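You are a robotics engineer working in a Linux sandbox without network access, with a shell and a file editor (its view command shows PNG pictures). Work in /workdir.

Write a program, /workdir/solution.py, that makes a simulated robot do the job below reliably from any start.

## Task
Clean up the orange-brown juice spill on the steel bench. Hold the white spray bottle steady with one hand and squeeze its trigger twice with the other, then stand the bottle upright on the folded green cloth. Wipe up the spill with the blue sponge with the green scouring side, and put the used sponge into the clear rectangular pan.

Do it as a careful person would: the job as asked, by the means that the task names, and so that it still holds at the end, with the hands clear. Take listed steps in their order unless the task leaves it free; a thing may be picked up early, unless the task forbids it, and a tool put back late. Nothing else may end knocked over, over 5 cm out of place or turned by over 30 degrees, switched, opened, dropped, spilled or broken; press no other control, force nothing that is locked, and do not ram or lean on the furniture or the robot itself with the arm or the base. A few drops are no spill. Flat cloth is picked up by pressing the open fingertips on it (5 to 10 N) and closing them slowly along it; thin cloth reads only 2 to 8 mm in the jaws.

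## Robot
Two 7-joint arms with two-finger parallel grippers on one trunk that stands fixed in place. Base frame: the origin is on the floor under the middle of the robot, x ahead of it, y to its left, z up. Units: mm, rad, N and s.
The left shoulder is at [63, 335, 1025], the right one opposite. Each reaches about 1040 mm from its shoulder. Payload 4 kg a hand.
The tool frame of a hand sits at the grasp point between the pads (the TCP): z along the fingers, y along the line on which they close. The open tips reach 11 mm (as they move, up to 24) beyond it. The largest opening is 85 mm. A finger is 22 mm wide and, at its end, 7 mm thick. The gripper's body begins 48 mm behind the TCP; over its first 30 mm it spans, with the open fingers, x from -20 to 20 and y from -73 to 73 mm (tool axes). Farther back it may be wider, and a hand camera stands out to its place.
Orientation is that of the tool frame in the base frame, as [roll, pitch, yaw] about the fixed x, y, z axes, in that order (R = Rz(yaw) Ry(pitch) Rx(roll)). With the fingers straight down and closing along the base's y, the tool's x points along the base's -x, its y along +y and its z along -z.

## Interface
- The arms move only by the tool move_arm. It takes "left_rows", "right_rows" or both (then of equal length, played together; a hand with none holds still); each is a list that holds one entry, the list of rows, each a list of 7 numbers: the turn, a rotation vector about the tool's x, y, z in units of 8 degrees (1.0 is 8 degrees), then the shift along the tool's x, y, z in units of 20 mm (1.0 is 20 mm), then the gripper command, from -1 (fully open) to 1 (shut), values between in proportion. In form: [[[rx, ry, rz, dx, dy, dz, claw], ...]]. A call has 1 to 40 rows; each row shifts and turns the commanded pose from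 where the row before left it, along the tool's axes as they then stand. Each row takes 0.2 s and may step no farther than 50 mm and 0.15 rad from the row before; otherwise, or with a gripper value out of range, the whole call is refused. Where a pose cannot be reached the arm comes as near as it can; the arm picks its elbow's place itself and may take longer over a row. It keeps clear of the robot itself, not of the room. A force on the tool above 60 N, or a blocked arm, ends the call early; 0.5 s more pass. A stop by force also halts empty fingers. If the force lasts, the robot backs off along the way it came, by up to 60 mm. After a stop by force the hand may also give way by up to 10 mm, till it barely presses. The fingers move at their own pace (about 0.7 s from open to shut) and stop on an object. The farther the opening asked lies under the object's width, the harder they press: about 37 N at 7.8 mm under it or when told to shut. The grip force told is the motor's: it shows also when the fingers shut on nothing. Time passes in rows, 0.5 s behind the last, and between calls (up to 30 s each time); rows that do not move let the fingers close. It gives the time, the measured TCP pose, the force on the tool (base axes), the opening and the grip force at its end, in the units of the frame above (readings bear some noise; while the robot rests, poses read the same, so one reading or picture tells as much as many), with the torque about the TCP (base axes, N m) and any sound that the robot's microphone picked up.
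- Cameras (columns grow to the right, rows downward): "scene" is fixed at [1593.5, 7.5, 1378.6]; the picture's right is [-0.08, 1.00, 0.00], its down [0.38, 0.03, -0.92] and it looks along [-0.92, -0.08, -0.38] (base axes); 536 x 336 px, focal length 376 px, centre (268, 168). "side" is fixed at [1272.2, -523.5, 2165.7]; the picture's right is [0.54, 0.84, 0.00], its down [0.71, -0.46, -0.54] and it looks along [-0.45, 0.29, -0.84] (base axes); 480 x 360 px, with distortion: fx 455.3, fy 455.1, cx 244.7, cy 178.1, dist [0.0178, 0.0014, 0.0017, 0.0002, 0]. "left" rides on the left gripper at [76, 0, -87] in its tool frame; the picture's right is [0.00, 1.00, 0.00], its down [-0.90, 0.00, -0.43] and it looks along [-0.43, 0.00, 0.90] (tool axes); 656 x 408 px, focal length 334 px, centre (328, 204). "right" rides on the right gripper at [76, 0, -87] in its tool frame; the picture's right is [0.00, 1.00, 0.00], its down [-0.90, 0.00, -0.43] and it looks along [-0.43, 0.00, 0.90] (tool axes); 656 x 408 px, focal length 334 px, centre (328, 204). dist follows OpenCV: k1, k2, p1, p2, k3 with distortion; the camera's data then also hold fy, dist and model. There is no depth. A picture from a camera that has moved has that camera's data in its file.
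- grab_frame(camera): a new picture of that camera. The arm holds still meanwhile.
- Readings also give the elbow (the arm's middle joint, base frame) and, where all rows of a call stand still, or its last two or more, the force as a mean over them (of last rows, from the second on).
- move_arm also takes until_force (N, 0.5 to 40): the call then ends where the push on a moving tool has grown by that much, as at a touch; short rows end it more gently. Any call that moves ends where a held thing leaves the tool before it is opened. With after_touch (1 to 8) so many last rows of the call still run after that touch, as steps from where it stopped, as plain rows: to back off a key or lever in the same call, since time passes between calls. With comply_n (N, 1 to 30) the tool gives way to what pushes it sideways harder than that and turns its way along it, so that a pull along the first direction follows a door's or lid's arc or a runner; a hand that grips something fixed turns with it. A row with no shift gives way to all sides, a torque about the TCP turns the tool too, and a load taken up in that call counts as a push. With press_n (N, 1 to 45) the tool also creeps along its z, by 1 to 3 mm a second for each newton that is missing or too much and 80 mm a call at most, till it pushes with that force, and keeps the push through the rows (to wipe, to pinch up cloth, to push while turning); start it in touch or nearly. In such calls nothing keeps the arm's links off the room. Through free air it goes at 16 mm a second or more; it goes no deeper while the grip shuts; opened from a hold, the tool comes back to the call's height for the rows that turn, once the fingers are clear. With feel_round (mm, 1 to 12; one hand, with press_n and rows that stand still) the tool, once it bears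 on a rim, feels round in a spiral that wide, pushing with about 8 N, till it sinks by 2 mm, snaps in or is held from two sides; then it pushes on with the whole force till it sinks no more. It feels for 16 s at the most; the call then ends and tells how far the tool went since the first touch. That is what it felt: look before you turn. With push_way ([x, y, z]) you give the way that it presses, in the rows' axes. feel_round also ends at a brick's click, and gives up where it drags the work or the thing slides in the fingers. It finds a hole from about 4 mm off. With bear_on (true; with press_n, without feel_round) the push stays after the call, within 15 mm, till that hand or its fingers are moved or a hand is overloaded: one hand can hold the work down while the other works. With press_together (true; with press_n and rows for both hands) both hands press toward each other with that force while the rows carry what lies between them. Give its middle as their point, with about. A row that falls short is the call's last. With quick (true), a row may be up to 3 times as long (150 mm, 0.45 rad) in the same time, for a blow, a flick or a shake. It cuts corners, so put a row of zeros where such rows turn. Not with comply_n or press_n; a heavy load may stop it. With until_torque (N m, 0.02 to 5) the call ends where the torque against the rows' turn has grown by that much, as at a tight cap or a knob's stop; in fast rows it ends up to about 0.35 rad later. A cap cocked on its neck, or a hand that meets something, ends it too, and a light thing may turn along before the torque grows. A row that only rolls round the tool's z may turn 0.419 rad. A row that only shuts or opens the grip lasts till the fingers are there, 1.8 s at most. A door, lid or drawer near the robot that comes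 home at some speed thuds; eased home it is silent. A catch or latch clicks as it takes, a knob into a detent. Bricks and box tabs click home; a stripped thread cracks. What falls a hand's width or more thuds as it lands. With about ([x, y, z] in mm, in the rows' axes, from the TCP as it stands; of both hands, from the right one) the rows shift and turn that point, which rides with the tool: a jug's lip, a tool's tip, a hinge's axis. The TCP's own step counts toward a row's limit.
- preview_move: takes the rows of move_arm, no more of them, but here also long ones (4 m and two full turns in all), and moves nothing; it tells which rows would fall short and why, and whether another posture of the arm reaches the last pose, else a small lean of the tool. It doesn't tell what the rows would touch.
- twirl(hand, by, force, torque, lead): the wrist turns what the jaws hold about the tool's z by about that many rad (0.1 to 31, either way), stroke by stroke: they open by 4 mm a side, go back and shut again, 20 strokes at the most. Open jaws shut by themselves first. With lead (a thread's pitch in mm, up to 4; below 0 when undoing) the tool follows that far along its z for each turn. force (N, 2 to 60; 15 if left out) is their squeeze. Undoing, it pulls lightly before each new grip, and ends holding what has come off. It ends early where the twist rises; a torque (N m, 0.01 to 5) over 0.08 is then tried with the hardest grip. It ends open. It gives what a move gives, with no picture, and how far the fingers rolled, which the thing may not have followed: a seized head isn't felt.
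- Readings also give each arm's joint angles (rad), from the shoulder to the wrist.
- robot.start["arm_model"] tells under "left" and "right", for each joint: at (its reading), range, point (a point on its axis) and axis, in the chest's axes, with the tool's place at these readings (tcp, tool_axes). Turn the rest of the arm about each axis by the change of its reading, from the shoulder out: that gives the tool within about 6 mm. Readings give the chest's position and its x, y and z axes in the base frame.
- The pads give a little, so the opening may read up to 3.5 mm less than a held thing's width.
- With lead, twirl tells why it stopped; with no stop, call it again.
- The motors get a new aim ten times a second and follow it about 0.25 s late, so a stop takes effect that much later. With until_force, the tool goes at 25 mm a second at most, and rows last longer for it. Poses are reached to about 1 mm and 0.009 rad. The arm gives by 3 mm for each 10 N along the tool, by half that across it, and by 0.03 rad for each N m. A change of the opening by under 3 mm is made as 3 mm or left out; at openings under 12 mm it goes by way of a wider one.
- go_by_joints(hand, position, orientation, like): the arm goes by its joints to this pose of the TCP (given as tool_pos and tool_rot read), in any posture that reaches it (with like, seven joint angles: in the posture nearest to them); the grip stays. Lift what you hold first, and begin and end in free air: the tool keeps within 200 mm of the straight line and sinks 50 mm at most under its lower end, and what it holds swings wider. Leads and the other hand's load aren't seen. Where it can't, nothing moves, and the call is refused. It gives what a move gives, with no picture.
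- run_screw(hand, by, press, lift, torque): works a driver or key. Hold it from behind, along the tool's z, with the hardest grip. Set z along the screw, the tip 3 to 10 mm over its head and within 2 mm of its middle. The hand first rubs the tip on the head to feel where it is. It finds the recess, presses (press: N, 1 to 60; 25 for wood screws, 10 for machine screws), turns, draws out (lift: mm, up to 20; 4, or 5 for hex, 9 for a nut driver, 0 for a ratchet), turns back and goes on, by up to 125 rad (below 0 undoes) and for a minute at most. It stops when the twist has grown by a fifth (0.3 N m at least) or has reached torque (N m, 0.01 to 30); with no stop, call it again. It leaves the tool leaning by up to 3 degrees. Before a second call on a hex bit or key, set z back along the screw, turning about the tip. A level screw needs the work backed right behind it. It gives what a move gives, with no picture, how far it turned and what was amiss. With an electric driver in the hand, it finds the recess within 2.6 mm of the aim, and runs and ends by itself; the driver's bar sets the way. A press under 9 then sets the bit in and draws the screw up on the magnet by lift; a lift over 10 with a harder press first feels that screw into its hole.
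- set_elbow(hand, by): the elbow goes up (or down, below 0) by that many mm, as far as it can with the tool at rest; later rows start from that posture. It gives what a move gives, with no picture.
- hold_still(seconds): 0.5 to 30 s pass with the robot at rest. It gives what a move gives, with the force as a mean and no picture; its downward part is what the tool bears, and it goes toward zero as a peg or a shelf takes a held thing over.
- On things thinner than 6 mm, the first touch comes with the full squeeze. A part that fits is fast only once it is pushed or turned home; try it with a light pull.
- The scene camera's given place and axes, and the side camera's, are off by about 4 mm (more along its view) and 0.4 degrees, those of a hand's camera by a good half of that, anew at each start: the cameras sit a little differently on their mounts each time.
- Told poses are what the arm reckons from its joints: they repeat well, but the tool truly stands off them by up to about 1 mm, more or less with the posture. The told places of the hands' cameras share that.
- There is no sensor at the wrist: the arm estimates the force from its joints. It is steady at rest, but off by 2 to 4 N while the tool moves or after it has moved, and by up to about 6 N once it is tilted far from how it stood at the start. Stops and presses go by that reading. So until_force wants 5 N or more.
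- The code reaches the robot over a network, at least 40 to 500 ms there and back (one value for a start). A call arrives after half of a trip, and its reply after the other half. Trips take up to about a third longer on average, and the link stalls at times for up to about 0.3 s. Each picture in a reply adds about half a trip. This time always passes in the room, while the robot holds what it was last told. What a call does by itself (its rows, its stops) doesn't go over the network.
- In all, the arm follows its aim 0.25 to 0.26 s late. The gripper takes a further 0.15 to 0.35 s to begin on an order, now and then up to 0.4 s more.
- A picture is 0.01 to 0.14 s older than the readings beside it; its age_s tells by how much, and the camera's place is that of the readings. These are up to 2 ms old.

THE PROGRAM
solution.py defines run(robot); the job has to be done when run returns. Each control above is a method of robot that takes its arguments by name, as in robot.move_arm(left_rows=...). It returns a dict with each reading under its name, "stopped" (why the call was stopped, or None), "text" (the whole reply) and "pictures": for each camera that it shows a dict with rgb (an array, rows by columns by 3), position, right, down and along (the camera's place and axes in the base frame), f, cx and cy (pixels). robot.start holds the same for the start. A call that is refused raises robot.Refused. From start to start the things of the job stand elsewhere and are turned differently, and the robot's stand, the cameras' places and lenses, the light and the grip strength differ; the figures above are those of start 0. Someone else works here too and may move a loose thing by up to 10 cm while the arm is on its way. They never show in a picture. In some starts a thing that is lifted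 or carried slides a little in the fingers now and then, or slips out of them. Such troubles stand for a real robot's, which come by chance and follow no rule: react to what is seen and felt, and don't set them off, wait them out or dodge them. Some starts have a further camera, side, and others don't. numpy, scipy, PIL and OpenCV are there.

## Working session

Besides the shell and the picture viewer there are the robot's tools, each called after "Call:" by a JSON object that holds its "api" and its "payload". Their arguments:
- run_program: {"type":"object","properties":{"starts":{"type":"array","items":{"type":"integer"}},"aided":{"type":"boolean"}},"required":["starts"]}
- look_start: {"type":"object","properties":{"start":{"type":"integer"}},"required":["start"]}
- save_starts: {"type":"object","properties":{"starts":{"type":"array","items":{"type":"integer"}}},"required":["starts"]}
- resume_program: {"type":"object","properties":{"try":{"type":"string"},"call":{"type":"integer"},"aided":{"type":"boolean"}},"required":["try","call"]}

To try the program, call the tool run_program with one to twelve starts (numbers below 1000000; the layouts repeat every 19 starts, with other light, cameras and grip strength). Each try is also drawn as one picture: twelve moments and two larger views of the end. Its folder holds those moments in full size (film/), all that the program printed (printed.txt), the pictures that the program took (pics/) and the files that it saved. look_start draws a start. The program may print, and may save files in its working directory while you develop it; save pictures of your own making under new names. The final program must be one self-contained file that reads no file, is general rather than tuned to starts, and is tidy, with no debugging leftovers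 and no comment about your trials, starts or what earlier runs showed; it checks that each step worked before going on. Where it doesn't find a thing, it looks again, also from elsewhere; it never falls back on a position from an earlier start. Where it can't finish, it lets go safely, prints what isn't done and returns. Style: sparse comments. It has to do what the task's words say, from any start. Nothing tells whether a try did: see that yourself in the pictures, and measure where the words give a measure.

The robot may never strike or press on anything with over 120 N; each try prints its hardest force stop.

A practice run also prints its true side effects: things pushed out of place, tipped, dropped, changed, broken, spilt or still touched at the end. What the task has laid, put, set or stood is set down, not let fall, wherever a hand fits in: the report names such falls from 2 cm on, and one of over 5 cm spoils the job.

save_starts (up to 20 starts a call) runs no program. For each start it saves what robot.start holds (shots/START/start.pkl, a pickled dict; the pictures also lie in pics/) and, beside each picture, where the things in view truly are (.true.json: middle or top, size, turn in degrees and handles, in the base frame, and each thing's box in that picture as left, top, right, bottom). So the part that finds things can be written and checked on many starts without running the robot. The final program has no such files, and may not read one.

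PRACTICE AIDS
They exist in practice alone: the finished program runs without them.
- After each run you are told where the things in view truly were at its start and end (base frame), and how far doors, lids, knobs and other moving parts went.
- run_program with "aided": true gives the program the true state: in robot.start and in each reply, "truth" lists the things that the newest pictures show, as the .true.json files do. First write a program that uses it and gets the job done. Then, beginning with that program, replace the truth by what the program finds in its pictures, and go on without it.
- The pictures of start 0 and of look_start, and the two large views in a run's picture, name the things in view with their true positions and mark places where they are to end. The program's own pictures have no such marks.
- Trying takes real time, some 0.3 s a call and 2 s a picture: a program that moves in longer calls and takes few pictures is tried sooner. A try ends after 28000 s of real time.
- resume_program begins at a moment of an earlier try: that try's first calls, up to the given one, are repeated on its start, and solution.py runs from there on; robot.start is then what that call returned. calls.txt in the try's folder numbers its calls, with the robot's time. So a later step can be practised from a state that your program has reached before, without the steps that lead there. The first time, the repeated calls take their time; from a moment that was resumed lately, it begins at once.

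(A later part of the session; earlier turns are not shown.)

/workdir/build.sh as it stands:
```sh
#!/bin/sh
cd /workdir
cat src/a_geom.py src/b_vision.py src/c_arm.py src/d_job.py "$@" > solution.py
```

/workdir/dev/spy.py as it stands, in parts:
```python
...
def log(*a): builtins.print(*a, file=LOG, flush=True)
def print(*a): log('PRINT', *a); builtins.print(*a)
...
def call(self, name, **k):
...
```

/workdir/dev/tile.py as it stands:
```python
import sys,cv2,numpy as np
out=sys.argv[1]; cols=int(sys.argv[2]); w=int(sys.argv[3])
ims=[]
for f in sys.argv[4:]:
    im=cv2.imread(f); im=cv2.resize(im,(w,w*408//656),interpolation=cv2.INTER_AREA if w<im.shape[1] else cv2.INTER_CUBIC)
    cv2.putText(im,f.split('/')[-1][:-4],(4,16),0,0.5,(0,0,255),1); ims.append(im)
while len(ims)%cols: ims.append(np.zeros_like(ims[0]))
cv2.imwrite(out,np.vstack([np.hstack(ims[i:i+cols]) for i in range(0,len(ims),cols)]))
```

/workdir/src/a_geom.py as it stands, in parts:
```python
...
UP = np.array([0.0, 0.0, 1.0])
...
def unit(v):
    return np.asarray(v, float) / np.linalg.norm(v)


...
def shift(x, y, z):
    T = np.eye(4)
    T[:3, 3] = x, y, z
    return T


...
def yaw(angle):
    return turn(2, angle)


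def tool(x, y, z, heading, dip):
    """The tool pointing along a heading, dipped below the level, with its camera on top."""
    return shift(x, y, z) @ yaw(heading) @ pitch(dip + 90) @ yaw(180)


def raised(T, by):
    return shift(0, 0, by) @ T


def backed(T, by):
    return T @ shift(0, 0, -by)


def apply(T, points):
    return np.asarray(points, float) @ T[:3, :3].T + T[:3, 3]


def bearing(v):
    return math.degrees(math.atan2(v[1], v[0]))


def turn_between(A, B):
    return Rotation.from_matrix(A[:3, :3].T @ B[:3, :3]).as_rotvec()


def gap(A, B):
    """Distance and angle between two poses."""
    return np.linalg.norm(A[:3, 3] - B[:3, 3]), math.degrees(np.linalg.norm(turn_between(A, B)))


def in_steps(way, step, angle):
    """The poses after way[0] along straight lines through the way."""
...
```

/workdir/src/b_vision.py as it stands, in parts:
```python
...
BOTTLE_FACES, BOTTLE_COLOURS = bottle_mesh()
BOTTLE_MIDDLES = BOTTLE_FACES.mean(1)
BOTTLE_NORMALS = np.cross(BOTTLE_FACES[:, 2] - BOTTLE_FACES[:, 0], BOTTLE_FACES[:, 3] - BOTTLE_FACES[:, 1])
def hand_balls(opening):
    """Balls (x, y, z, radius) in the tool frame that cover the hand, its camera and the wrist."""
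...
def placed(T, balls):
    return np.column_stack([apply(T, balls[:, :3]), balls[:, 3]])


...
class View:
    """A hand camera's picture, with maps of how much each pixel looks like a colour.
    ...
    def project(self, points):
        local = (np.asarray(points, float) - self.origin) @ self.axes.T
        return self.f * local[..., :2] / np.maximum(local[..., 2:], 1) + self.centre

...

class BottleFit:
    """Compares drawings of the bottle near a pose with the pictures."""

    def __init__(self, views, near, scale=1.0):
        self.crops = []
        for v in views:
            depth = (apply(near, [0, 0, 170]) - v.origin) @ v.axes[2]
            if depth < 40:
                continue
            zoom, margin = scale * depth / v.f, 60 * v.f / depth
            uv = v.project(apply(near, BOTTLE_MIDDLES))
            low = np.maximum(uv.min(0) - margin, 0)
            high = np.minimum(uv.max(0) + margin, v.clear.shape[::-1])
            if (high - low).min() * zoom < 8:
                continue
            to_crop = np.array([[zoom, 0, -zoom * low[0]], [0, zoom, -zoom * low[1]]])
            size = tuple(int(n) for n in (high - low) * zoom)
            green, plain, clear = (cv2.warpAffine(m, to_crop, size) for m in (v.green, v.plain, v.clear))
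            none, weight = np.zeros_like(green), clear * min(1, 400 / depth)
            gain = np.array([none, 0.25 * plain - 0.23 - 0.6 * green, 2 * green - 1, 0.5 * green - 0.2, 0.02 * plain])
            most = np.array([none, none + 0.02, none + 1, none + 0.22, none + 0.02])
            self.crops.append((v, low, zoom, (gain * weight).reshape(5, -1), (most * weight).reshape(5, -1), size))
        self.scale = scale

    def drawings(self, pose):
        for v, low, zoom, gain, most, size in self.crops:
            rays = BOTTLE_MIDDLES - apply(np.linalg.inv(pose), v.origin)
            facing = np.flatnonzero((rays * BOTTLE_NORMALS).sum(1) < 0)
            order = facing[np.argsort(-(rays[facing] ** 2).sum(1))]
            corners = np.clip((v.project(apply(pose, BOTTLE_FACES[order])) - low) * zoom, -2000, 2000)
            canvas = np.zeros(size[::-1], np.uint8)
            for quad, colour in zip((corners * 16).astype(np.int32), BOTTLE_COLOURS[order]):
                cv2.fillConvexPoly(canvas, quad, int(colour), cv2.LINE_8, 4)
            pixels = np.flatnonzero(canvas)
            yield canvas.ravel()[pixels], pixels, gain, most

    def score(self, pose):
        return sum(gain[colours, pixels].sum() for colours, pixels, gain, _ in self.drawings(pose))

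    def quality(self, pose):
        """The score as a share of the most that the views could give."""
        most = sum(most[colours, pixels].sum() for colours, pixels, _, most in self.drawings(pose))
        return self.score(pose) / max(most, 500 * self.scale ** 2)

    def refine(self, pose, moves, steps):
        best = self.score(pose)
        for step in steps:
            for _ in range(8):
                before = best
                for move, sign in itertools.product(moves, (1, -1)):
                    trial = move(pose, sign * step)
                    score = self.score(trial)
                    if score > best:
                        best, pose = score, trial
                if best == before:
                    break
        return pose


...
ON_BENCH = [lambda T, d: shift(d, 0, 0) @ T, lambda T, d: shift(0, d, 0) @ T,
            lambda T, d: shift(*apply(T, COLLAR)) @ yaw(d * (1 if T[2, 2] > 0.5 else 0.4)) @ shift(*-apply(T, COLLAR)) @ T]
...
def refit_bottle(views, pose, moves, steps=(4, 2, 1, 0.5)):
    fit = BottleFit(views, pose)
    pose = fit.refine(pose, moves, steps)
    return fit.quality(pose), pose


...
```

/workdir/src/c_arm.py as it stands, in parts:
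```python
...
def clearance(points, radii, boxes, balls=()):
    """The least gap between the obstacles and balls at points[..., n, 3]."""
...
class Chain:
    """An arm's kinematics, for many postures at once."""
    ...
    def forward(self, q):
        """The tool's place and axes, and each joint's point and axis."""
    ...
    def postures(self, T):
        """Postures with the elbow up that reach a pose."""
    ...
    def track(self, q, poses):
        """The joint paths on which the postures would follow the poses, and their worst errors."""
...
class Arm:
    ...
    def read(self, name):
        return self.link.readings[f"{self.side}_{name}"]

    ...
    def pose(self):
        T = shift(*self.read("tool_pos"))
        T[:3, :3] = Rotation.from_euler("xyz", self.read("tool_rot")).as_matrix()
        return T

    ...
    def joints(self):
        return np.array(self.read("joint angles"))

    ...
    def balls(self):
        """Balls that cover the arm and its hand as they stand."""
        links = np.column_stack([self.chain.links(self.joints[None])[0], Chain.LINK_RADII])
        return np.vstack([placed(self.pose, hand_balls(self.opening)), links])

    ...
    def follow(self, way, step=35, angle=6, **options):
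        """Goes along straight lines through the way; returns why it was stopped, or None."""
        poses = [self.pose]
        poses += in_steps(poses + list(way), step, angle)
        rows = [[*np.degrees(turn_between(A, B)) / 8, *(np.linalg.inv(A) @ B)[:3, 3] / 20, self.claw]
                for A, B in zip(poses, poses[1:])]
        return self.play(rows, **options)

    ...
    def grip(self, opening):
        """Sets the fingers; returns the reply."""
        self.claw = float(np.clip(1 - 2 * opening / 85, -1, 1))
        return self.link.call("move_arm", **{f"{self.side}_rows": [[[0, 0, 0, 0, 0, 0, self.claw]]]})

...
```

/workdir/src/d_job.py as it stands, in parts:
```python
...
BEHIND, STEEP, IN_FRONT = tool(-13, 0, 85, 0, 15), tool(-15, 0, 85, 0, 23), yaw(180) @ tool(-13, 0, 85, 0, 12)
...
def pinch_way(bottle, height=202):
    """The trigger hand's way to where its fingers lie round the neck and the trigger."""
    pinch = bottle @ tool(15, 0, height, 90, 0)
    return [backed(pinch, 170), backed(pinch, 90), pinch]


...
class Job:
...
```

```bash
cd /workdir && sed -n 18,125p runs/006_start13/log.txt | cut -c1-190
```

```text
> take left bottle
  14 t41.7 mo1 l [ 470  380 1200] F[-2  0  2] w85.3 g0.1 
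  15 t43.6 go l [ 422  333 1291] F[-3 -1  2] w85.3 g0.0 
  16 t48.7 go l [ 535  393 1026] F[-3  0  0] w85.3 g0.1 
  17 t53.9 go l [ 582  107 1164] F[-2  0  0] w85.3 g0.2 
  18 t56.1 go l [597 100 990] F[-2 -1  2] w85.3 g0.0 
    SEE refit_bottle bottle v[4, 5] q0.25 at [676.  72. 800.] -21 err 7.2 -2.0 (0.0s)
    SEE find_bottle bottle v[4, 5] q0.28 at [679.  75. 800.] -23 err 3.0 -4.0 (0.3s)
  21 t60.5 mo6 l [597 110 906] F[-2  0  1] w85.3 g0.0 
    SEE refit_bottle bottle v[6, 7] q0.40 at [675.   71.5 800. ] -23 err 8.3 -4.5 (0.0s)
  24 t64.6 mo6 l [663  76 886] F[-2  0  1] w85.3 g0.1 
  25 t67.0 mo1 l [664  77 887] F[-1  3  3] w56.9 g42.6 | bottle [682.0, 68.0, 935.0] y159.0 t2 
  26 t69.3 mo3 l [664  76 935] F[-3  1 -7] w56.9 g42.7 | bottle [682.0, 67.0, 983.0] y159.0 t1 
> spray
  27 t76.0 mo28 l [702 180 958] F[ 0  2 -6] w56.5 g42.8 | bottle [705.0, 132.0, 979.0] y99.0 t45 
  28 t78.3 mo1 r [ 470 -380 1199] F[-1  0  0] w85.3 g0.0 
  29 t81.3 go r [ 447 -348 1119] F[0 2 0] w85.3 g0.1 
  30 t84.1 go r [ 488 -345 1148] F[ 0 -1 -1] w85.3 g0.1 
  31 t87.2 go r [ 555 -188 1184] F[ 1 -3  0] w85.3 g0.0 
  32 t90.1 go r [ 542   63 1021] F[ 1 -2  0] w85.3 g0.0 
    SEE refit_bottle bottle v[8] q0.70 at [696.4 234.1 883.3] -89 err 10.1 -8.0 (0.0s)
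  34 t93.0 mo4 r [ 619   76 1020] F[ 1 -1 -1] w85.3 g0.1 
    SEE refit_bottle bottle v[9] q0.69 at [696.4 233.  881.7] -83 err 9.5 -1.7 (0.0s)
  36 t96.4 mo7 r [ 711   82 1015] F[ 0 -2  0] w85.3 g0.0 
> squeeze
  37 t98.0 mo1 r [ 711   82 1015] F[ 0 -2  0] w67.3 g0.0 
  38 t101.7 mo11 r [ 708   90 1022] F[-2  0  1] w42.8 g23.0 | bottle [706.0, 133.0, 980.0] y99.0 t42 heard: click 
  39 t104.7 mo7 r [ 711   82 1015] F[0 0 0] w63.7 g0.4 
  40 t106.3 mo1 r [ 710   83 1015] F[ 1 -1  0] w85.3 g0.1 
  41 t108.6 mo6 r [ 620   72 1014] F[ 1 -1 -1] w85.3 g0.0 
  42 t109.8 mo1 r [ 621   72 1013] F[ 1 -1 -1] w85.3 g0.0 
    SEE refit_bottle bottle v[10] q0.70 at [697.9 227.3 876.1] -83 err 7.8 -2.4 (0.0s)
  44 t113.2 mo7 r [ 711   84 1018] F[ 1 -1 -1] w85.3 g0.0 
> squeeze
  45 t114.8 mo1 r [ 711   84 1019] F[ 1 -1  0] w67.3 g0.0 
  46 t118.4 mo11 r [ 708   93 1026] F[-3  2  1] w42.8 g23.9 | bottle [706.0, 134.0, 982.0] y98.0 t39 heard: click 
  47 t120.9 mo7 r [ 711   84 1020] F[1 1 0] w63.7 g0.8 | bottle [705.0, 135.0, 981.0] y98.0 t40 
  48 t122.6 mo1 r [ 711   84 1019] F[ 1  0 -1] w85.3 g0.1 
  49 t125.0 mo6 r [ 621   75 1018] F[ 1 -1 -2] w85.3 g0.2 
  50 t126.5 mo3 r [ 541   67 1017] F[1 0 0] w85.3 g0.0 
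    SEE refit_bottle bottle v[11] q0.71 at [697.9 227.6 877.6] -86 err 7.6 -4.1 (0.1s)
  52 t130.5 go r [ 547 -207 1191] F[ 1 -1  0] w85.3 g0.1 
  53 t133.7 go r [ 463 -359 1134] F[ 2 -1 -1] w85.3 g0.0 
  54 t138.5 go r [ 470 -381 1200] F[0 0 1] w85.3 g0.0 
> stand_bottle
  55 t141.5 mo10 l [696 243 948] F[ 0  0 -6] w56.5 g40.3 | bottle [698.0, 223.0, 995.0] y97.0 t0 
    SEE find_slab cloth v[12, 13] q0.33 at [709. 403. 800.] 80 err 28.2 -1.5 (0.2s)
PRINT Trouble: the cloth is not where it was.
> free_hands
  58 t144.7 mo1 l [696 242 947] F[ 0  0 -5] w56.5 g40.8 
> shift_to left
  59 t146.1 mo2 l [715 232 942] F[-1  1 -6] w56.5 g41.1 | bottle [716.0, 212.0, 989.0] y97.0 t1 
> set_down left
  60 t150.7 mo16 l [716 232 888] F[1 1 0] w56.5 g40.8 | bottle [717.0, 212.0, 935.0] y97.0 t0 stopped in row 16 (left hand): the force on the tool changed by as much as was asked; the comman
> let_go left
  61 t153.5 mo1 l [716 232 886] F[1 0 2] w85.3 g0.1 
  62 t156.5 mo10 l [708 304 998] F[0 0 2] w85.3 g0.1 
    SEE refit_bottle bottle v[14, 15] q0.52 at [714.6 212.8 800. ] -85 err 3.2 -1.8 (0.1s)
  65 t159.6 mo1 l [708 304 998] F[0 0 2] w85.3 g0.0 
  66 t163.7 mo11 l [ 698  406 1095] F[1 0 2] w85.3 g0.1 
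> survey
  67 t165.9 mo1 l [ 698  406 1095] F[1 0 2] w0.0 g34.5 
  68 t172.2 go l [ 948  527 1457] F[-3  0  2] w0.0 g35.0 
  69 t176.0 go l [ 911  462 1329] F[-3  0  2] w0.0 g34.2 
  70 t179.8 go l [ 649  280 1200] F[-1  1  1] w0.0 g34.3 
  71 t182.0 mo1 r [ 470 -380 1200] F[0 0 0] w0.0 g34.2 
  72 t185.2 go r [ 504 -356 1333] F[ 0  0 -2] w0.0 g33.7 
  73 t188.4 go r [ 650 -280 1200] F[0 0 0] w0.0 g34.1 
  76 t191.4 mo1 l [ 650  280 1200] F[-1  1  2] w0.0 g34.5 
  77 t194.9 mo12 l [ 470  382 1200] F[0 1 1] w0.0 g34.7 
  78 t196.1 mo1 r [ 650 -280 1200] F[1 0 0] w0.0 g34.1 
  79 t199.5 mo12 r [ 470 -380 1200] F[-1  1  0] w0.0 g34.3 
    SEE find_bottle bottle v[16, 17, 18, 19] q0.46 at [716.5 214.  800. ] -82 err 1.4 1.0 (1.1s)
    SEE find_slab sponge v[16, 17, 18, 19] q0.63 at [ 623. -132.  800.] 47 err 3.0 -1.2 (0.3s)
    SEE find_slab cloth v[16, 17, 18, 19] q0.67 at [714. 427. 800.] 81 err 4.5 0.0 (0.4s)
    SEE find_pan pan v[16, 17, 18, 19] q0.43 at [ 658. -396.  800.] 26 err 5.1 0.5 (1.4s)
> plan_spraying
   plan cost 2.0
  82 t206.6 mo4 r [ 470 -380 1200] F[0 0 0] w0.0 g34.1 
> take left bottle
  83 t208.8 mo1 l [ 470  382 1200] F[-1  1  0] w85.3 g0.0 
  84 t213.9 go l [ 696  361 1041] F[1 1 2] w85.3 g0.0 
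    SEE refit_bottle bottle v[20, 21] q0.41 at [715.5 214.  800. ] -84 err 2.4 -1.5 (0.1s)
  87 t218.7 mo10 l [705 323 910] F[1 1 1] w85.3 g0.1 
    SEE refit_bottle bottle v[22, 23] q0.56 at [714.  204.5 800. ] -88 err 9.8 -5.5 (0.1s)
  90 t223.1 mo8 l [713 219 887] F[1 2 4] w85.3 g0.0 | bottle [718.0, 210.0, 935.0] y97.0 t0 
  91 t225.6 mo1 l [714 218 887] F[4 1 4] w56.5 g42.4 | bottle [714.0, 208.0, 935.0] y94.0 t0 
  92 t227.2 mo3 l [714 218 938] F[1 2 4] w56.5 g2.3 | bottle [715.0, 211.0, 936.0] y75.0 t4 
PRINT Trouble: the bottle is not in the hand.
> free_hands
  93 t229.5 mo1 l [715 217 938] F[0 1 2] w85.3 g0.0 | bottle [725.0, 206.0, 935.0] y77.0 t0 
  94 t232.7 mo11 l [ 711  324 1024] F[2 1 2] w85.3 g0.0 
> survey
  95 t235.1 mo1 l [ 711  324 1024] F[2 0 2] w0.0 g34.9 
  96 t239.7 mo17 l [ 651  279 1200] F[-1  1  1] w0.0 g34.6 
  97 t240.9 mo1 r [ 470 -380 1201] F[ 0 -1 -1] w0.0 g34.0 
  98 t243.9 go r [ 513 -355 1320] F[ 0  1 -1] w0.0 g34.0 
  99 t246.9 go r [ 650 -279 1200] F[1 0 0] w0.0 g34.1 
  102 t249.8 mo1 l [ 651  279 1200] F[0 1 0] w0.0 g34.5 
  103 t253.9 mo12 l [ 470  381 1201] F[-1  1  1] w0.0 g34.6 
  104 t255.1 mo1 r [ 650 -280 1200] F[ 1  0 -2] w0.0 g34.2 
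  105 t258.6 mo12 r [ 470 -380 1199] F[ 1 -1  0] w0.0 g33.9 
    SEE find_bottle bottle v[24, 25, 26, 27] q0.38 at [724.5 207.  800. ] -104 err 0.5 -0.5 (1.1s)
    SEE find_slab sponge v[24, 25, 26, 27] q0.62 at [ 623. -132.  800.] 47 err 3.0 -1.2 (0.3s)
    SEE find_slab cloth v[24, 25, 26, 27] q0.67 at [708. 429. 800.] 82 err 4.5 1.5 (0.4s)
    SEE find_pan pan v[24, 25, 26, 27] q0.43 at [ 658. -396.  800.] 26 err 5.1 0.5 (1.4s)
> plan_spraying
   plan cost None
```

```bash
cd /workdir && cat > dev/vv.py <<'E'
import pickle,glob,sys,time,os
os.environ['OMP_NUM_THREADS']='1';os.environ['OPENBLAS_NUM_THREADS']='1'
exec(''.join(open(f'src/{n}.py').read() for n in('a_geom','b_vision','c_arm','d_job')))
np.set_printoptions(precision=1,suppress=True,linewidth=200)
def load(run,i):
    d=pickle.load(open(f'runs/{run}/v{i:03d}.pkl','rb')); p=d['picture']; p['rgb']=cv2.imdecode(p['rgb'],1)
    v=View(p,d['hands'],d['blinds']); v.true=d['true']; v.raw=p['rgb']; v.tr=d['raw']; return v
def overlay(v,T=None,mask='clear'):
    im=v.raw[:,:,::-1].copy(); m=getattr(v,mask)==0; im[m]//=2; im[m,2]+=60
    if T is not None:
        rays=BOTTLE_MIDDLES-apply(np.linalg.inv(T),v.origin); f=(rays*BOTTLE_NORMALS).sum(1)<0
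        for q,c in zip(v.project(apply(T,BOTTLE_FACES[f])),BOTTLE_COLOURS[f]):
            cv2.polylines(im,[(np.clip(q,-2000,2000)*16).astype(np.int32)],True,{1:(255,128,0),2:(0,0,255),3:(255,0,255),4:(0,200,255)}[c],1,cv2.LINE_AA,4)
    return im
def sheet(ims,cols=2,out='dev/m1.png',w=656):
    ims=[cv2.resize(i,(w,w*408//656),interpolation=cv2.INTER_AREA) for i in ims]
    while len(ims)%cols: ims.append(np.zeros_like(ims[0]))
    cv2.imwrite(out,np.vstack([np.hstack(ims[i:i+cols]) for i in range(0,len(ims),cols)]))
E
cat > dev/t.py <<'E'
exec(open('dev/vv.py').read())
V=[load('006_start13',i) for i in (20,21,22,23,9,12)]
sheet([overlay(v,v.true['bottle']) for v in V[:5]]+[overlay(V[5],None,'bench')])
E
python3 dev/t.py
```

```text
(no output)
```

View /workdir/dev/m1.png

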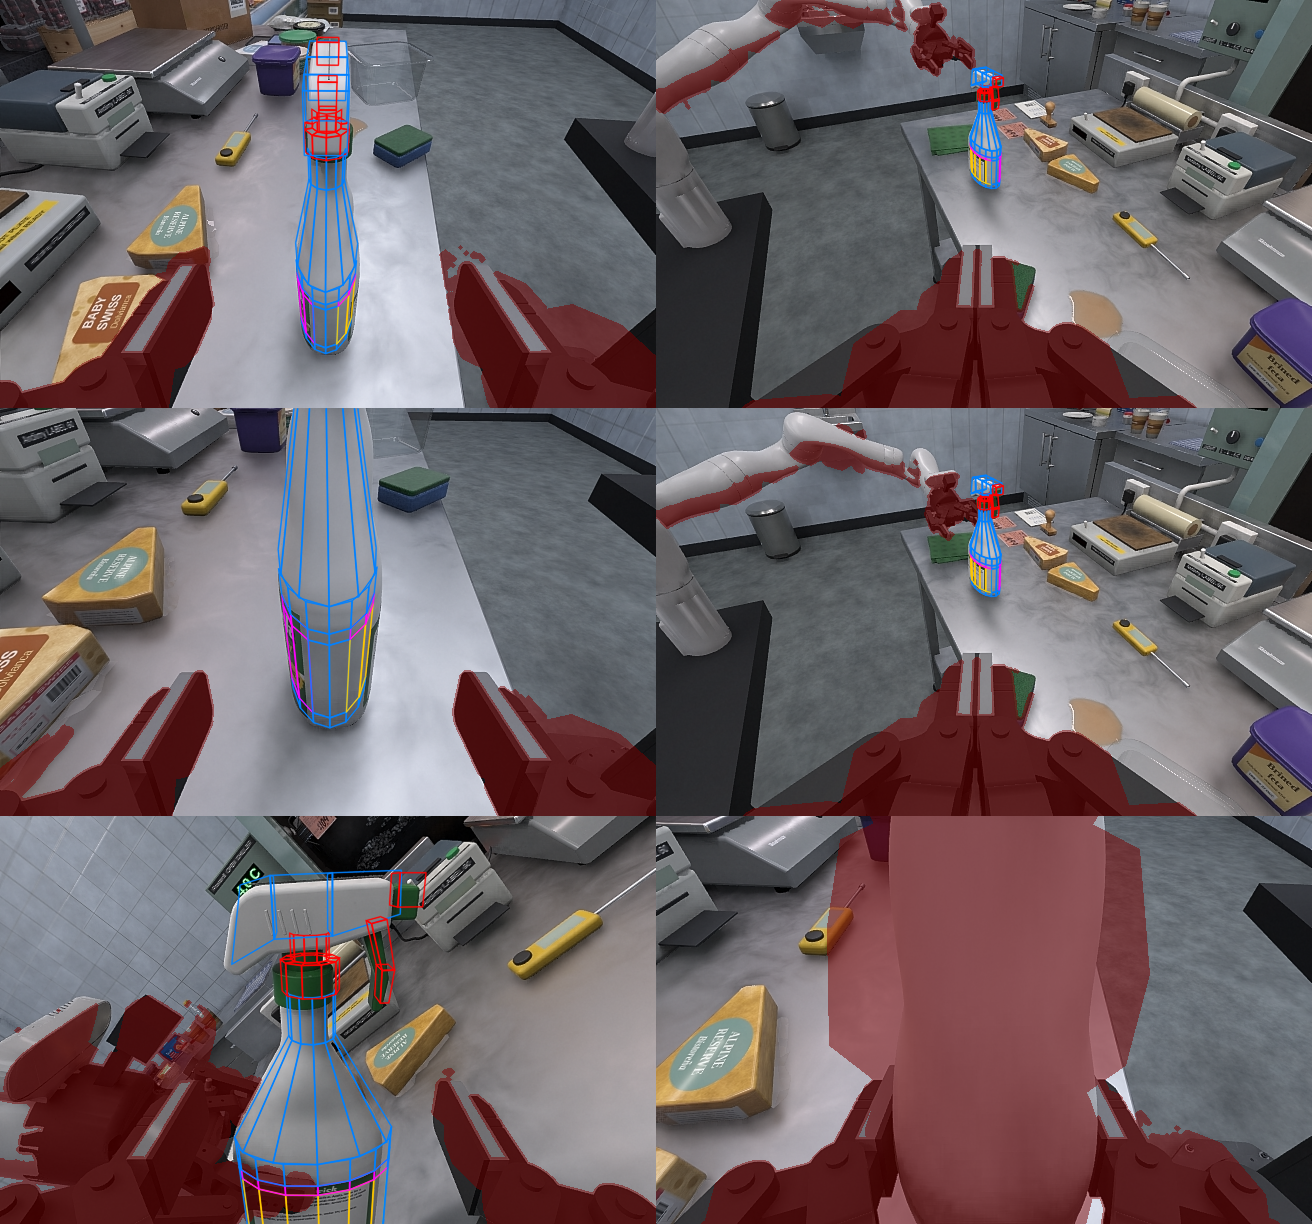

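```bash
cd /workdir && python3 - <<'E'
s=open('src/b_vision.py').read()
a=s.index('class BottleFit:'); b=s.index('    def refine(self')
s=s[:a]+'''class BottleFit:
    """Compares drawings of the bottle near a pose with the pictures, by colours and by edges."""

    def __init__(self, views, near, scale=1.0):
        self.crops, self.scale = [], scale
        for v in views:
            depth = (apply(near, [0, 0, 170]) - v.origin) @ v.axes[2]
            if depth < 40:
                continue
            zoom, margin = scale * depth / v.f, 40 * v.f / depth
            uv = v.project(apply(near, BOTTLE_MIDDLES))
            low = np.maximum(uv.min(0) - margin, 0)
            high = np.minimum(uv.max(0) + margin, v.clear.shape[::-1])
            if (high - low).min() * zoom < 8:
                continue
            to_crop = np.array([[zoom, 0, -zoom * low[0]], [0, zoom, -zoom * low[1]]])
            size = tuple(int(n) for n in (high - low) * zoom)
            green, plain, grey, clear = (cv2.warpAffine(m, to_crop, size) for m in (v.green, v.plain, v.log_grey, v.clear))
            none, weight = np.zeros_like(green), clear * min(1, 400 / depth)
            gain = np.array([none, 0.25 * plain - 0.23 - 0.6 * green, 2 * green - 1, 0.5 * green - LABP, 0.02 * plain])
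            most = np.array([none, none + 0.02, none + 1, none + 0.22, none + 0.02])
            grey = cv2.GaussianBlur(grey, (0, 0), 1)
            slopes = [np.abs(np.diff(grey, axis=axis, append=0)) for axis in (0, 1)]
            edges = [EDGE * scale * cv2.erode(weight, np.ones((3, 3))) * (slope / (np.hypot(*slopes) + SOFT) - BASE) for slope in slopes]
            self.crops.append(Crop(v, low, zoom, (gain * weight).reshape(5, -1), (most * weight).reshape(5, -1), edges))

    def drawings(self, pose):
        for crop in self.crops:
            rays = BOTTLE_MIDDLES - apply(np.linalg.inv(pose), crop.view.origin)
            facing = np.flatnonzero((rays * BOTTLE_NORMALS).sum(1) < 0)
            order = facing[np.argsort(-(rays[facing] ** 2).sum(1))]
            corners = np.clip((crop.view.project(apply(pose, BOTTLE_FACES[order])) - crop.low) * crop.zoom, -2000, 2000)
            canvas = np.zeros(crop.edges[0].shape, np.uint8)
            for quad, colour in zip((corners * 16).astype(np.int32), BOTTLE_COLOURS[order]):
                cv2.fillConvexPoly(canvas, quad, int(colour), cv2.LINE_8, 4)
            pixels = np.flatnonzero(canvas)
            yield crop, canvas, (canvas.ravel()[pixels], pixels)

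    def score(self, pose):
        return sum(crop.gain[drawn].sum() + crop.edges[0][:-1][canvas[1:] != canvas[:-1]].sum()
                   + crop.edges[1][:, :-1][canvas[:, 1:] != canvas[:, :-1]].sum() for crop, canvas, drawn in self.drawings(pose))

    def quality(self, pose):
        """How well the colours agree, as a share of the most that the views could give."""
        gain, most = np.sum([(0, 0)] + [(crop.gain[drawn].sum(), crop.most[drawn].sum()) for crop, _, drawn in self.drawings(pose)], 0)
        return gain / max(most, 500 * self.scale ** 2)

'''+s[b:]
s=s.replace('class BottleFit:','Crop = namedtuple("Crop", "view low zoom gain most edges")\nEDGE, SOFT, BASE, LABP = 2, 0.03, 0.2, 0.2\n\n\nclass BottleFit:')
open('src/b_vision.py','w').write(s)
E
cat > dev/t.py <<'E'
exec(open('dev/vv.py').read())
import re
cases=[]
for run in ('006_start1','006_start13'):
    seen=set()
    for l in open(f'runs/{run}/log.txt'):
        m=re.search(r'SEE refit_bottle bottle v\[(\d+), (\d+)\]',l)
        if m:
            V=[load(run,int(i)) for i in m.groups()]; k=tuple(np.round(V[0].origin/15))+tuple(np.round(V[1].origin/15))
            if k not in seen: seen.add(k); cases.append((V,V[1].true['bottle']))
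def tpose(read,h):
    T=shift(*read[h+'_tool_pos']); T[:3,:3]=Rotation.from_euler('xyz',read[h+'_tool_rot']).as_matrix(); return T
for d in sorted(glob.glob('runs/005*')):
    fs=sorted(glob.glob(d+'/snap*.pkl'))
    for pair in (fs[5:7],fs[7:9]):
        V=[];T={}
        for f in pair:
            s=pickle.load(open(f,'rb')); b=np.vstack([placed(tpose(s['read'],h),hand_balls(s['read'][h+'_gripper_width'])) for h in('left','right')])
            V.append(View(s['pic'],b,[])); T.update({t['name']:t for t in s['truth']})
        if len(V)==2 and 'spray bottle' in T:
            t=T['spray bottle']; cases.append((V,shift(t['centre'][0],t['centre'][1],800)@yaw(t['yaw']+180)@shift(-1.5,0,0)))
print(len(cases))
for EDGE,SOFT,BASE,LABP in [(0,.03,.2,.2),(0,.03,.2,.1),(2,.03,.2,.2),(2,.03,.2,.1),(4,.03,.2,.1),(4,.015,.3,.1),(4,.06,.1,.1),(8,.03,.2,.1)]:
    rng=np.random.default_rng(0); E=[];Q=[]
    for V,T in cases:
        q,P=refit_bottle(V,shift(*rng.uniform(-6,6,2),0)@T@yaw(rng.uniform(-5,5)),ON_BENCH); D=np.linalg.inv(T)@P; E.append([D[0,3],D[1,3],bearing(D[:3,0])]); Q.append(q)
    E=np.array(E); print(EDGE,SOFT,BASE,LABP,'mean',E.mean(0),'rms',np.sqrt((E**2).mean(0)),'max',np.abs(E).max(0),'q',round(min(Q),2),round(np.median(Q),2))
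E
time python3 dev/t.py
```

```text
47
0 0.03 0.2 0.2 mean [ 1.9 -1.6 -1.8] rms [4.6 2.8 3. ] max [11.8  6.2  7.7] q 0.25 0.45
0 0.03 0.2 0.1 mean [ 1.7 -1.7 -1.6] rms [4.3 2.9 2.7] max [8.8 6.7 7.7] q 0.28 0.48
2 0.03 0.2 0.2 mean [ 0.9 -1.5 -1.5] rms [3.1 2.1 2.6] max [6.5 5.9 7. ] q 0.24 0.43
2 0.03 0.2 0.1 mean [ 0.9 -1.5 -1.5] rms [3.1 2.2 2.6] max [6.5 5.9 7. ] q 0.3 0.46
4 0.03 0.2 0.1 mean [ 0.5 -1.5 -1.4] rms [2.8 2.1 2.9] max [5.7 6.4 8.5] q 0.26 0.45
4 0.015 0.3 0.1 mean [ 0.3 -1.4 -1.3] rms [2.8 2.  2.8] max [7.  5.3 8. ] q 0.27 0.45
4 0.06 0.1 0.1 mean [ 0.4 -1.6 -1.4] rms [2.8 2.2 3.1] max [5.7 7.  9.5] q 0.26 0.45
8 0.03 0.2 0.1 mean [-0.2 -1.3 -1.3] rms [3.1 1.8 2.6] max [8.6 5.2 6.5] q -0.18 0.43
real	0m34.287s
user	0m32.053s
sys	0m1.885s
```

```bash
cd /workdir && cat > dev/x1.py <<'E'

np.set_printoptions(precision=2, suppress=True, linewidth=200)
def run(robot):
    job = Job(robot); L, R = job.arms
    print('now', R.joints, R.pose[:3,3], 'left', L.joints)
    bottle = L.pose @ np.linalg.inv(BEHIND); way = pinch_way(bottle)
    plan = R.plan([(0, way, None)], [], 85); print('goal', plan.joints, way[0][:3,3])
    Q = R.chain.postures(way[0]); Q = Q[np.argsort(np.abs(Q - R.joints).sum(1))]
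    q0 = R.joints; goal = Q[0]; print('nearest', goal)
    tcp = R.chain.forward(np.linspace(q0, goal, 6))[0]; print(tcp.round())
    for t in (1, 0.75, 0.5, 0.25):
        q = q0 + t * (goal - q0); p, M = R.chain.forward(q[None])[:2]
        try:
            job.link.call("go_by_joints", hand='right', position=p[0].tolist(), like=q.tolist(), orientation=Rotation.from_matrix(M[0]).as_euler("xyz").tolist())
            print(t, 'ok', R.joints, q); break
        except Trouble as e: print(t, e)
    b = R.balls(); print('room', clearance(b[:, :3], b[:, 3], [], L.balls()))
    try:
        job.link.call("go_by_joints", hand='right', position=way[0][:3,3].tolist(), orientation=Rotation.from_matrix(way[0][:3,:3]).as_euler("xyz").tolist()); print('free ok', R.joints)
    except Trouble as e: print(e)
E
./build.sh dev/x1.py
```

```text
(no output)
```

Call:
{"api": "resume_program", "payload": {"try": "006_start1", "call": 28}}

```text
start 1: the program ran to its end; ended at 73 s after 2 calls; force stops 0; side effects: spray cleaner tipped; spray cleaner is still touched; sponge was laid on the spill, not wiped over it; picture: runs/007_start1/film.png
truly, at the start (base frame, mm): spray bottle middle [676.0, 152.0, 935.0], turned 92.0 degrees; spray bottle trigger middle [678.0, 116.0, 1025.0], turned to -0.0 degrees (shut 0.0, open 20.0); folded cleaning cloth middle [772.0, 398.0, 810.0], turned 176.0 degrees; sponge middle [659.0, -231.0, 816.0]; returns pan middle [749.0, -454.0, 850.0], turned -111.0 degrees
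truly, at the end (base frame, mm): spray bottle middle [756.0, 139.0, 985.0], turned 98.0 degrees; spray bottle trigger middle [765.0, 50.0, 1022.0], turned to -0.0 degrees (shut 0.0, open 20.0); folded cleaning cloth middle [772.0, 398.0, 810.0], turned 176.0 degrees; sponge middle [659.0, -231.0, 816.0]; returns pan middle [749.0, -454.0, 850.0], turned -111.0 degrees; fresh cut alpine reserve wedge middle [982.0, 119.0, 816.0], turned 100.0 degrees; fresh cut baby swiss wedge middle [978.0, 291.0, 818.0], turned -80.0 degrees; spare price tag middle [960.0, 420.0, 801.0], turned -90.0 degrees; thermometer button middle [985.0, -57.0, 819.0], slid to -0.0 (shut 0.0, open 3.0); probe thermometer middle [985.0, -136.0, 809.0], turned -90.0 degrees; date stamp middle [1080.0, 420.0, 839.0], turned -90.0 degrees; spare price tag middle [960.0, 540.0, 801.0], turned -90.0 degrees
truly, parts that move: spray bottle trigger turns from 0 (shut) to 20 (open) degrees: -0 at the start, -0 to -0 on the way, -0 at the end; thermometer button slides from 0 (shut) to 3 (open) mm: -0 at the start, -0 to -0 on the way, -0 at the end
now [-0.3   0.41 -0.62  1.74 -0.89 -0.01  0.81] [ 717.6 -158.5 1120.4] left [-0.11  1.08 -0.46  0.54 -0.11  1.47  1.4 ]
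goal [ 0.79  0.87 -0.34  1.91 -0.89 -1.54 -0.32] [ 591.17   64.75 1020.44]
nearest [ 0.6   0.96 -0.66  1.9  -0.78 -1.72 -0.16]
[[ 717. -158. 1120.]
 [ 732. -116. 1080.]
 [ 727.  -71. 1048.]
 [ 701.  -24. 1027.]
 [ 656.   23. 1018.]
 [ 591.   65. 1020.]]
1 ok [ 0.6   0.96 -0.66  1.9  -0.78 -1.71 -0.15] [ 0.6   0.96 -0.66  1.9  -0.78 -1.72 -0.16]
room 128.94985276878523
free ok [ 0.71  0.9  -0.47  1.91 -0.85 -1.6  -0.26]
```

```bash
cd /workdir && grep -B2 '!! refused' runs/006_start1/log.txt | cut -c1-110 | head -44; grep -B4 -A1 'blocked' runs/006_start13/log.txt | cut -c1-170 | head -24; cat > dev/t.py <<'E'
exec(open('dev/vv.py').read())
np.set_printoptions(precision=2)
S=pickle.load(open('shots/1/start.pkl','rb')); ch=Chain(S,'right')
q0=np.array([-0.3,0.41,-0.62,1.74,-0.89,-0.01,0.81]); 
for g in ([0.79,0.87,-0.34,1.91,-0.89,-1.54,-0.32],):
    print(ch.forward(np.linspace(q0,g,8))[0].round())
E
python3 dev/t.py
```

```text
  27 t60.2 go r [ 462 -324 1224] F[ 0  0 -3] w85.3 g0.0 
  28 t65.4 go r [ 717 -158 1120] F[-1  0 -2] w85.3 g0.1 
  !! refused go_by_joints was refused: it found no way there; nothing moved
--
  67 t140.4 go r [ 453 -324 1241] F[ 0  0 -2] w85.3 g0.0 
  68 t145.7 go r [ 701 -206 1099] F[ 0 -1  0] w85.3 g0.0 
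  !! refused go_by_joints was refused: it found no way there; nothing moved
--
  110 t224.7 go r [ 464 -324 1220] F[ 0  0 -2] w85.3 g0.0 
  111 t229.8 go r [ 712 -172 1104] F[-1 -1 -1] w85.3 g0.0 
  !! refused go_by_joints was refused: it found no way there; nothing moved
--
  153 t311.5 go r [ 464 -324 1219] F[ 0 -1 -2] w85.3 g0.0 
  154 t316.6 go r [ 711 -173 1104] F[-2  0 -2] w85.3 g0.0 
  !! refused go_by_joints was refused: it found no way there; nothing moved
--
  196 t398.4 go r [ 465 -325 1220] F[-1 -1 -2] w85.3 g0.1 
  197 t403.5 go r [ 712 -170 1105] F[-2  0 -1] w85.3 g0.0 
  !! refused go_by_joints was refused: it found no way there; nothing moved
--
  237 t484.1 go r [ 454 -324 1241] F[-1  0 -3] w85.3 g0.0 
  238 t489.4 go r [ 702 -203 1100] F[-2  0  0] w85.3 g0.0 
  !! refused go_by_joints was refused: it found no way there; nothing moved
--
  281 t571.8 go r [ 453 -324 1242] F[ 0  0 -3] w85.3 g0.0 
  282 t577.1 go r [ 701 -204 1100] F[ 0  0 -1] w85.3 g0.1 
  !! refused go_by_joints was refused: it found no way there; nothing moved
--
  324 t659.2 go r [ 465 -324 1220] F[-1  0 -2] w85.3 g0.1 
  325 t664.4 go r [ 712 -169 1105] F[-1  0 -1] w85.3 g0.1 
  !! refused go_by_joints was refused: it found no way there; nothing moved
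--
  367 t749.2 go r [ 464 -325 1219] F[-1 -1 -3] w85.3 g0.0 
  368 t754.3 go r [ 711 -172 1104] F[-2  0  0] w85.3 g0.0 
  !! refused go_by_joints was refused: it found no way there; nothing moved
--
  410 t836.8 go r [ 454 -324 1242] F[-2  0 -2] w85.3 g0.0 
  411 t842.1 go r [ 701 -202 1100] F[-2 -2 -2] w85.3 g0.2 
  !! refused go_by_joints was refused: it found no way there; nothing moved
  114 t279.8 mo9 r [695 100 907] F[-1  0  0] w85.3 g0.0 
    SEE refit_bottle bottle v[30, 31] q0.44 at [725.  206.5 800. ] -102 err 1.2 1.5 (0.0s)
  117 t283.9 mo7 r [722 194 884] F[-2  1  1] w85.3 g0.0 
  118 t286.3 mo1 r [721 193 884] F[0 2 0] w56.5 g42.4 
  119 t288.6 mo3 r [716 190 890] F[ 0 -1 -8] w56.5 g42.7 | bottle [721.0, 203.0, 940.0] y77.0 t3 stopped in row 3 (right hand): the arm was blocked; the commanded pose is
PRINT Trouble: the right hand did not arrive: stopped in row 3 (right hand): the arm was blocked; the commanded pose is now the measured one.
> free_hands
--
  149 t356.5 mo9 r [687 110 905] F[-1 -1  1] w85.0 g0.0 
    SEE refit_bottle bottle v[40, 41] q0.44 at [718. 217. 800.] -103 err 1.7 0.0 (0.0s)
  152 t360.6 mo7 r [715 204 885] F[ 2  0 -1] w85.0 g0.2 
  153 t363.1 mo1 r [715 205 886] F[-1  1  0] w56.5 g42.6 | bottle [718.0, 216.0, 935.0] y77.0 t0 
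  154 t365.3 mo3 r [710 202 894] F[-2 -1 -9] w56.5 g42.7 | bottle [715.0, 214.0, 943.0] y76.0 t3 stopped in row 3 (right hand): the arm was blocked; the commanded pose is
PRINT Trouble: the right hand did not arrive: stopped in row 3 (right hand): the arm was blocked; the commanded pose is now the measured one.
> free_hands
[[ 719. -163. 1119.]
 [ 729. -135. 1087.]
 [ 730. -105. 1058.]
 [ 722.  -74. 1034.]
 [ 704.  -42. 1017.]
 [ 677.   -8. 1010.]
 [ 641.   26. 1011.]
 [ 593.   62. 1020.]]
```

```bash
cd /workdir && cat > dev/x1.py <<'E'

np.set_printoptions(precision=2, suppress=True, linewidth=200)
def run(robot):
    job = Job(robot); L, R = job.arms
    print('now', R.joints, R.pose[:3,3], R.read('elbow'), 'left', L.joints)
    R.claw = 1
    poses=[R.pose]; poses+=in_steps(poses+[raised(R.pose,50)],22,4)
    print(R.chain.track(R.joints[None], poses[1:])[0][0])
    rows = [[*map(float,np.degrees(turn_between(A, B)) / 8), *map(float,(np.linalg.inv(A) @ B)[:3, 3] / 20), 1] for A, B in zip(poses, poses[1:])]
    print(robot.preview_move(right_rows=[rows])['text'][:600])
    print(R.follow([raised(R.pose, 50)], step=22), R.joints, R.pose[:3,3])
    robot.grab_frame(camera='scene'); robot.grab_frame(camera='left')
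E
./build.sh dev/x1.py
```

```text
(no output)
```

Call:
{"api": "resume_program", "payload": {"try": "006_start13", "call": 118}}

```text
start 13: the program ran to its end; ended at 291 s after 4 calls; force stops 0; side effects: spray cleaner is still touched; sponge was laid on the spill, not wiped over it; picture: runs/008_start13/film.png
truly, at the start (base frame, mm): spray bottle middle [683.0, 76.0, 935.0], turned 161.0 degrees; spray bottle trigger middle [718.0, 64.0, 1025.0], turned to -0.0 degrees (shut 0.0, open 20.0); folded cleaning cloth middle [712.0, 431.0, 810.0], turned -9.0 degrees; sponge middle [626.0, -132.0, 816.0]; returns pan middle [663.0, -397.0, 850.0], turned 25.0 degrees
truly, at the end (base frame, mm): spray bottle middle [721.0, 204.0, 938.0], turned 77.0 degrees; spray bottle trigger middle [718.0, 170.0, 1029.0], turned to -0.0 degrees (shut 0.0, open 20.0); folded cleaning cloth middle [712.0, 431.0, 810.0], turned -9.0 degrees; sponge middle [626.0, -132.0, 816.0]; returns pan middle [663.0, -397.0, 850.0], turned 25.0 degrees; fresh cut alpine reserve wedge middle [932.0, 119.0, 816.0], turned 100.0 degrees; fresh cut baby swiss wedge middle [928.0, 291.0, 818.0], turned -80.0 degrees; spare price tag middle [910.0, 420.0, 801.0], turned -90.0 degrees; thermometer button middle [935.0, -57.0, 819.0], slid to -0.0 (shut 0.0, open 3.0); probe thermometer middle [935.0, -136.0, 809.0], turned -90.0 degrees; sealer switch middle [1084.0, 305.0, 866.0], turned to -22.0 degrees (shut -22.0, open 22.0); date stamp middle [1030.0, 420.0, 839.0], turned -90.0 degrees; spare price tag middle [910.0, 540.0, 801.0], turned -90.0 degrees
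truly, parts that move: spray bottle trigger turns from 0 (shut) to 20 (open) degrees: -0 at the start, -0 to 20 on the way, -0 at the end; thermometer button slides from 0 (shut) to 3 (open) mm: -0 at the start, -0 to -0 on the way, -0 at the end; printer switch turns from -22 (shut) to 22 (open) degrees: -22 at the start, -22 to -22 on the way, -22 at the end; sealer switch turns from -22 (shut) to 22 (open) degrees: -22 at the start, -22 to -22 on the way, -22 at the end
now [ 0.33  1.27 -0.07  1.   -1.73  0.97  2.27] [721.7 193.2 884.3] [441.1, -204.2, 1150.9] left [-0.75 -0.07  0.03  1.87 -1.01  1.29  1.66]
[[ 0.33  1.27 -0.07  1.   -1.73  0.97  2.27]
 [ 0.33  1.24 -0.06  1.01 -1.72  0.97  2.25]
 [ 0.33  1.21 -0.06  1.02 -1.71  0.97  2.22]
 [ 0.34  1.18 -0.06  1.02 -1.7   0.97  2.19]]
every row is in reach
stopped in row 3 (right hand): the arm was blocked; the commanded pose is now the measured one [ 0.34  1.23 -0.04  1.02 -1.69  0.97  2.18] [716.4 190.4 889.1]
```

```bash
cd /workdir && ls runs/008_start13/pics runs/008_start13/film; python3 dev/tile.py dev/m1.png 2 656 $(ls runs/008_start13/pics/*.png | tail -2)
```

```text
runs/008_start13/film:
00_0s.png
01_25s.png
02_49s.png
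03_67s.png
04_87s.png
05_105s.png
06_125s.png
07_151s.png
08_182s.png
09_219s.png
10_260s.png
11_291s.png

runs/008_start13/pics:
153_scene.json
153_scene.png
154_left.json
154_left.png
```

View /workdir/dev/m1.png

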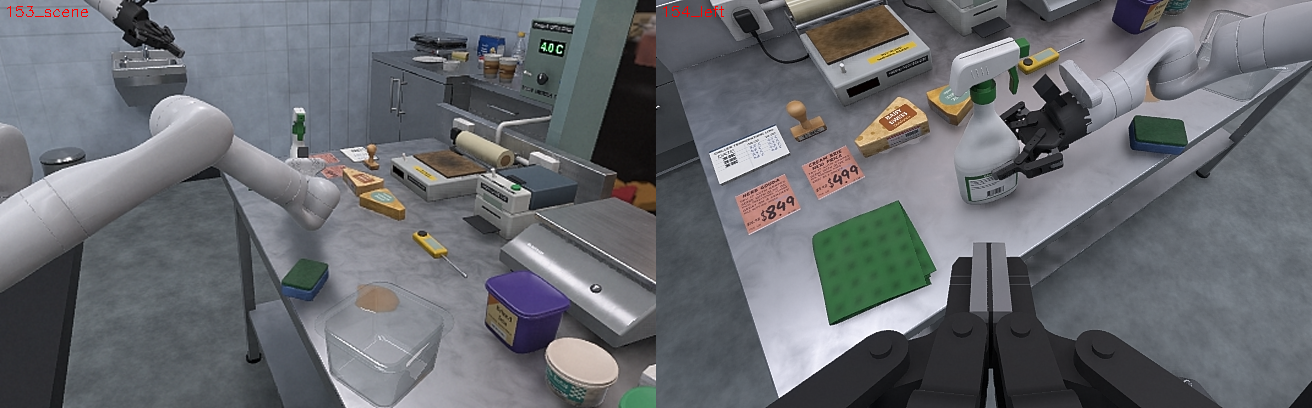

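```bash
cd /workdir && cat > dev/x1.py <<'E'

np.set_printoptions(precision=2, suppress=True, linewidth=200)
def tau(arm, load):
    tcp, rot, P, A = (v[0] for v in arm.chain.forward(arm.joints[None]))
    pts = [(1.164, P[1]+.237*(P[3]-P[1])), (1.164, P[1]+.777*(P[3]-P[1])), (.93, P[3]+.24*(P[5]-P[3])), (.678, P[3]+.866*(P[5]-P[3])), (.678, P[5]+.147*(tcp-P[5])), (.5, P[5]+.44*(tcp-P[5])), (1., P[5]+.71*(tcp-P[5])), (load, tcp+14*rot[:,2])]
    return np.array([sum(m*9.81e-3*np.cross(p-P[j], UP)@A[j] for m, p in pts[k:]) for j, k in ((1,0),(2,1),(3,2),(4,3),(5,4))])
def run(robot):
    job = Job(robot); L, R = job.arms; R.claw = 1
    T0 = R.pose; d = unit([-661, -528, 0])
    def rep(tag, s, want, load=.8): print(tag, 'BLOCK' if s else 'ok', (R.pose-want)[:3,3].round(), R.pose[:3,3].round(), 'tau', tau(R, load), R.read('contact_force'))
    for k in (25, 50, 75, 100, 125):
        T = shift(*(k*d)) @ T0; R.follow([T], step=8)
        s = R.follow([raised(T, 50)], step=8); rep(f'lift {k}', s, raised(T, 50))
        if not s and gap(R.pose, raised(T, 50))[0] < 5: break
        R.follow([T], step=8)
    T = raised(T, 50)
    for k in range(1, 7):
        W = shift(*(-20*k*d)) @ T; s = R.follow([W], step=8); rep(f'out {k}', s, W)
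        if s or gap(R.pose, W)[0] > 10: break
    R.follow([shift(*(60*d)) @ T], step=10)
    job.link.call('set_elbow', hand='right', by=-90); print('elbow', R.read('elbow'), R.joints)
    for k in range(0, 7):
        W = shift(*(-20*k*d)) @ T; s = R.follow([raised(W, -20), W], step=8); rep(f'out+up {k}', s, W)
        if s or gap(R.pose, W)[0] > 10: break
    R.follow([T, raised(T, -50)], step=8); R.grip(85); R.follow([backed(R.pose, 90), raised(backed(R.pose, 90), 250)])
    for x in (900, 1000, 1060, 1090):
        W = tool(x, -335, 1100, 0, 0); R.follow([raised(W, -40)]); s = R.follow([W], step=15); rep(f'empty {x}', s, W, 0)
E
./build.sh dev/x1.py
```

```text
(no output)
```

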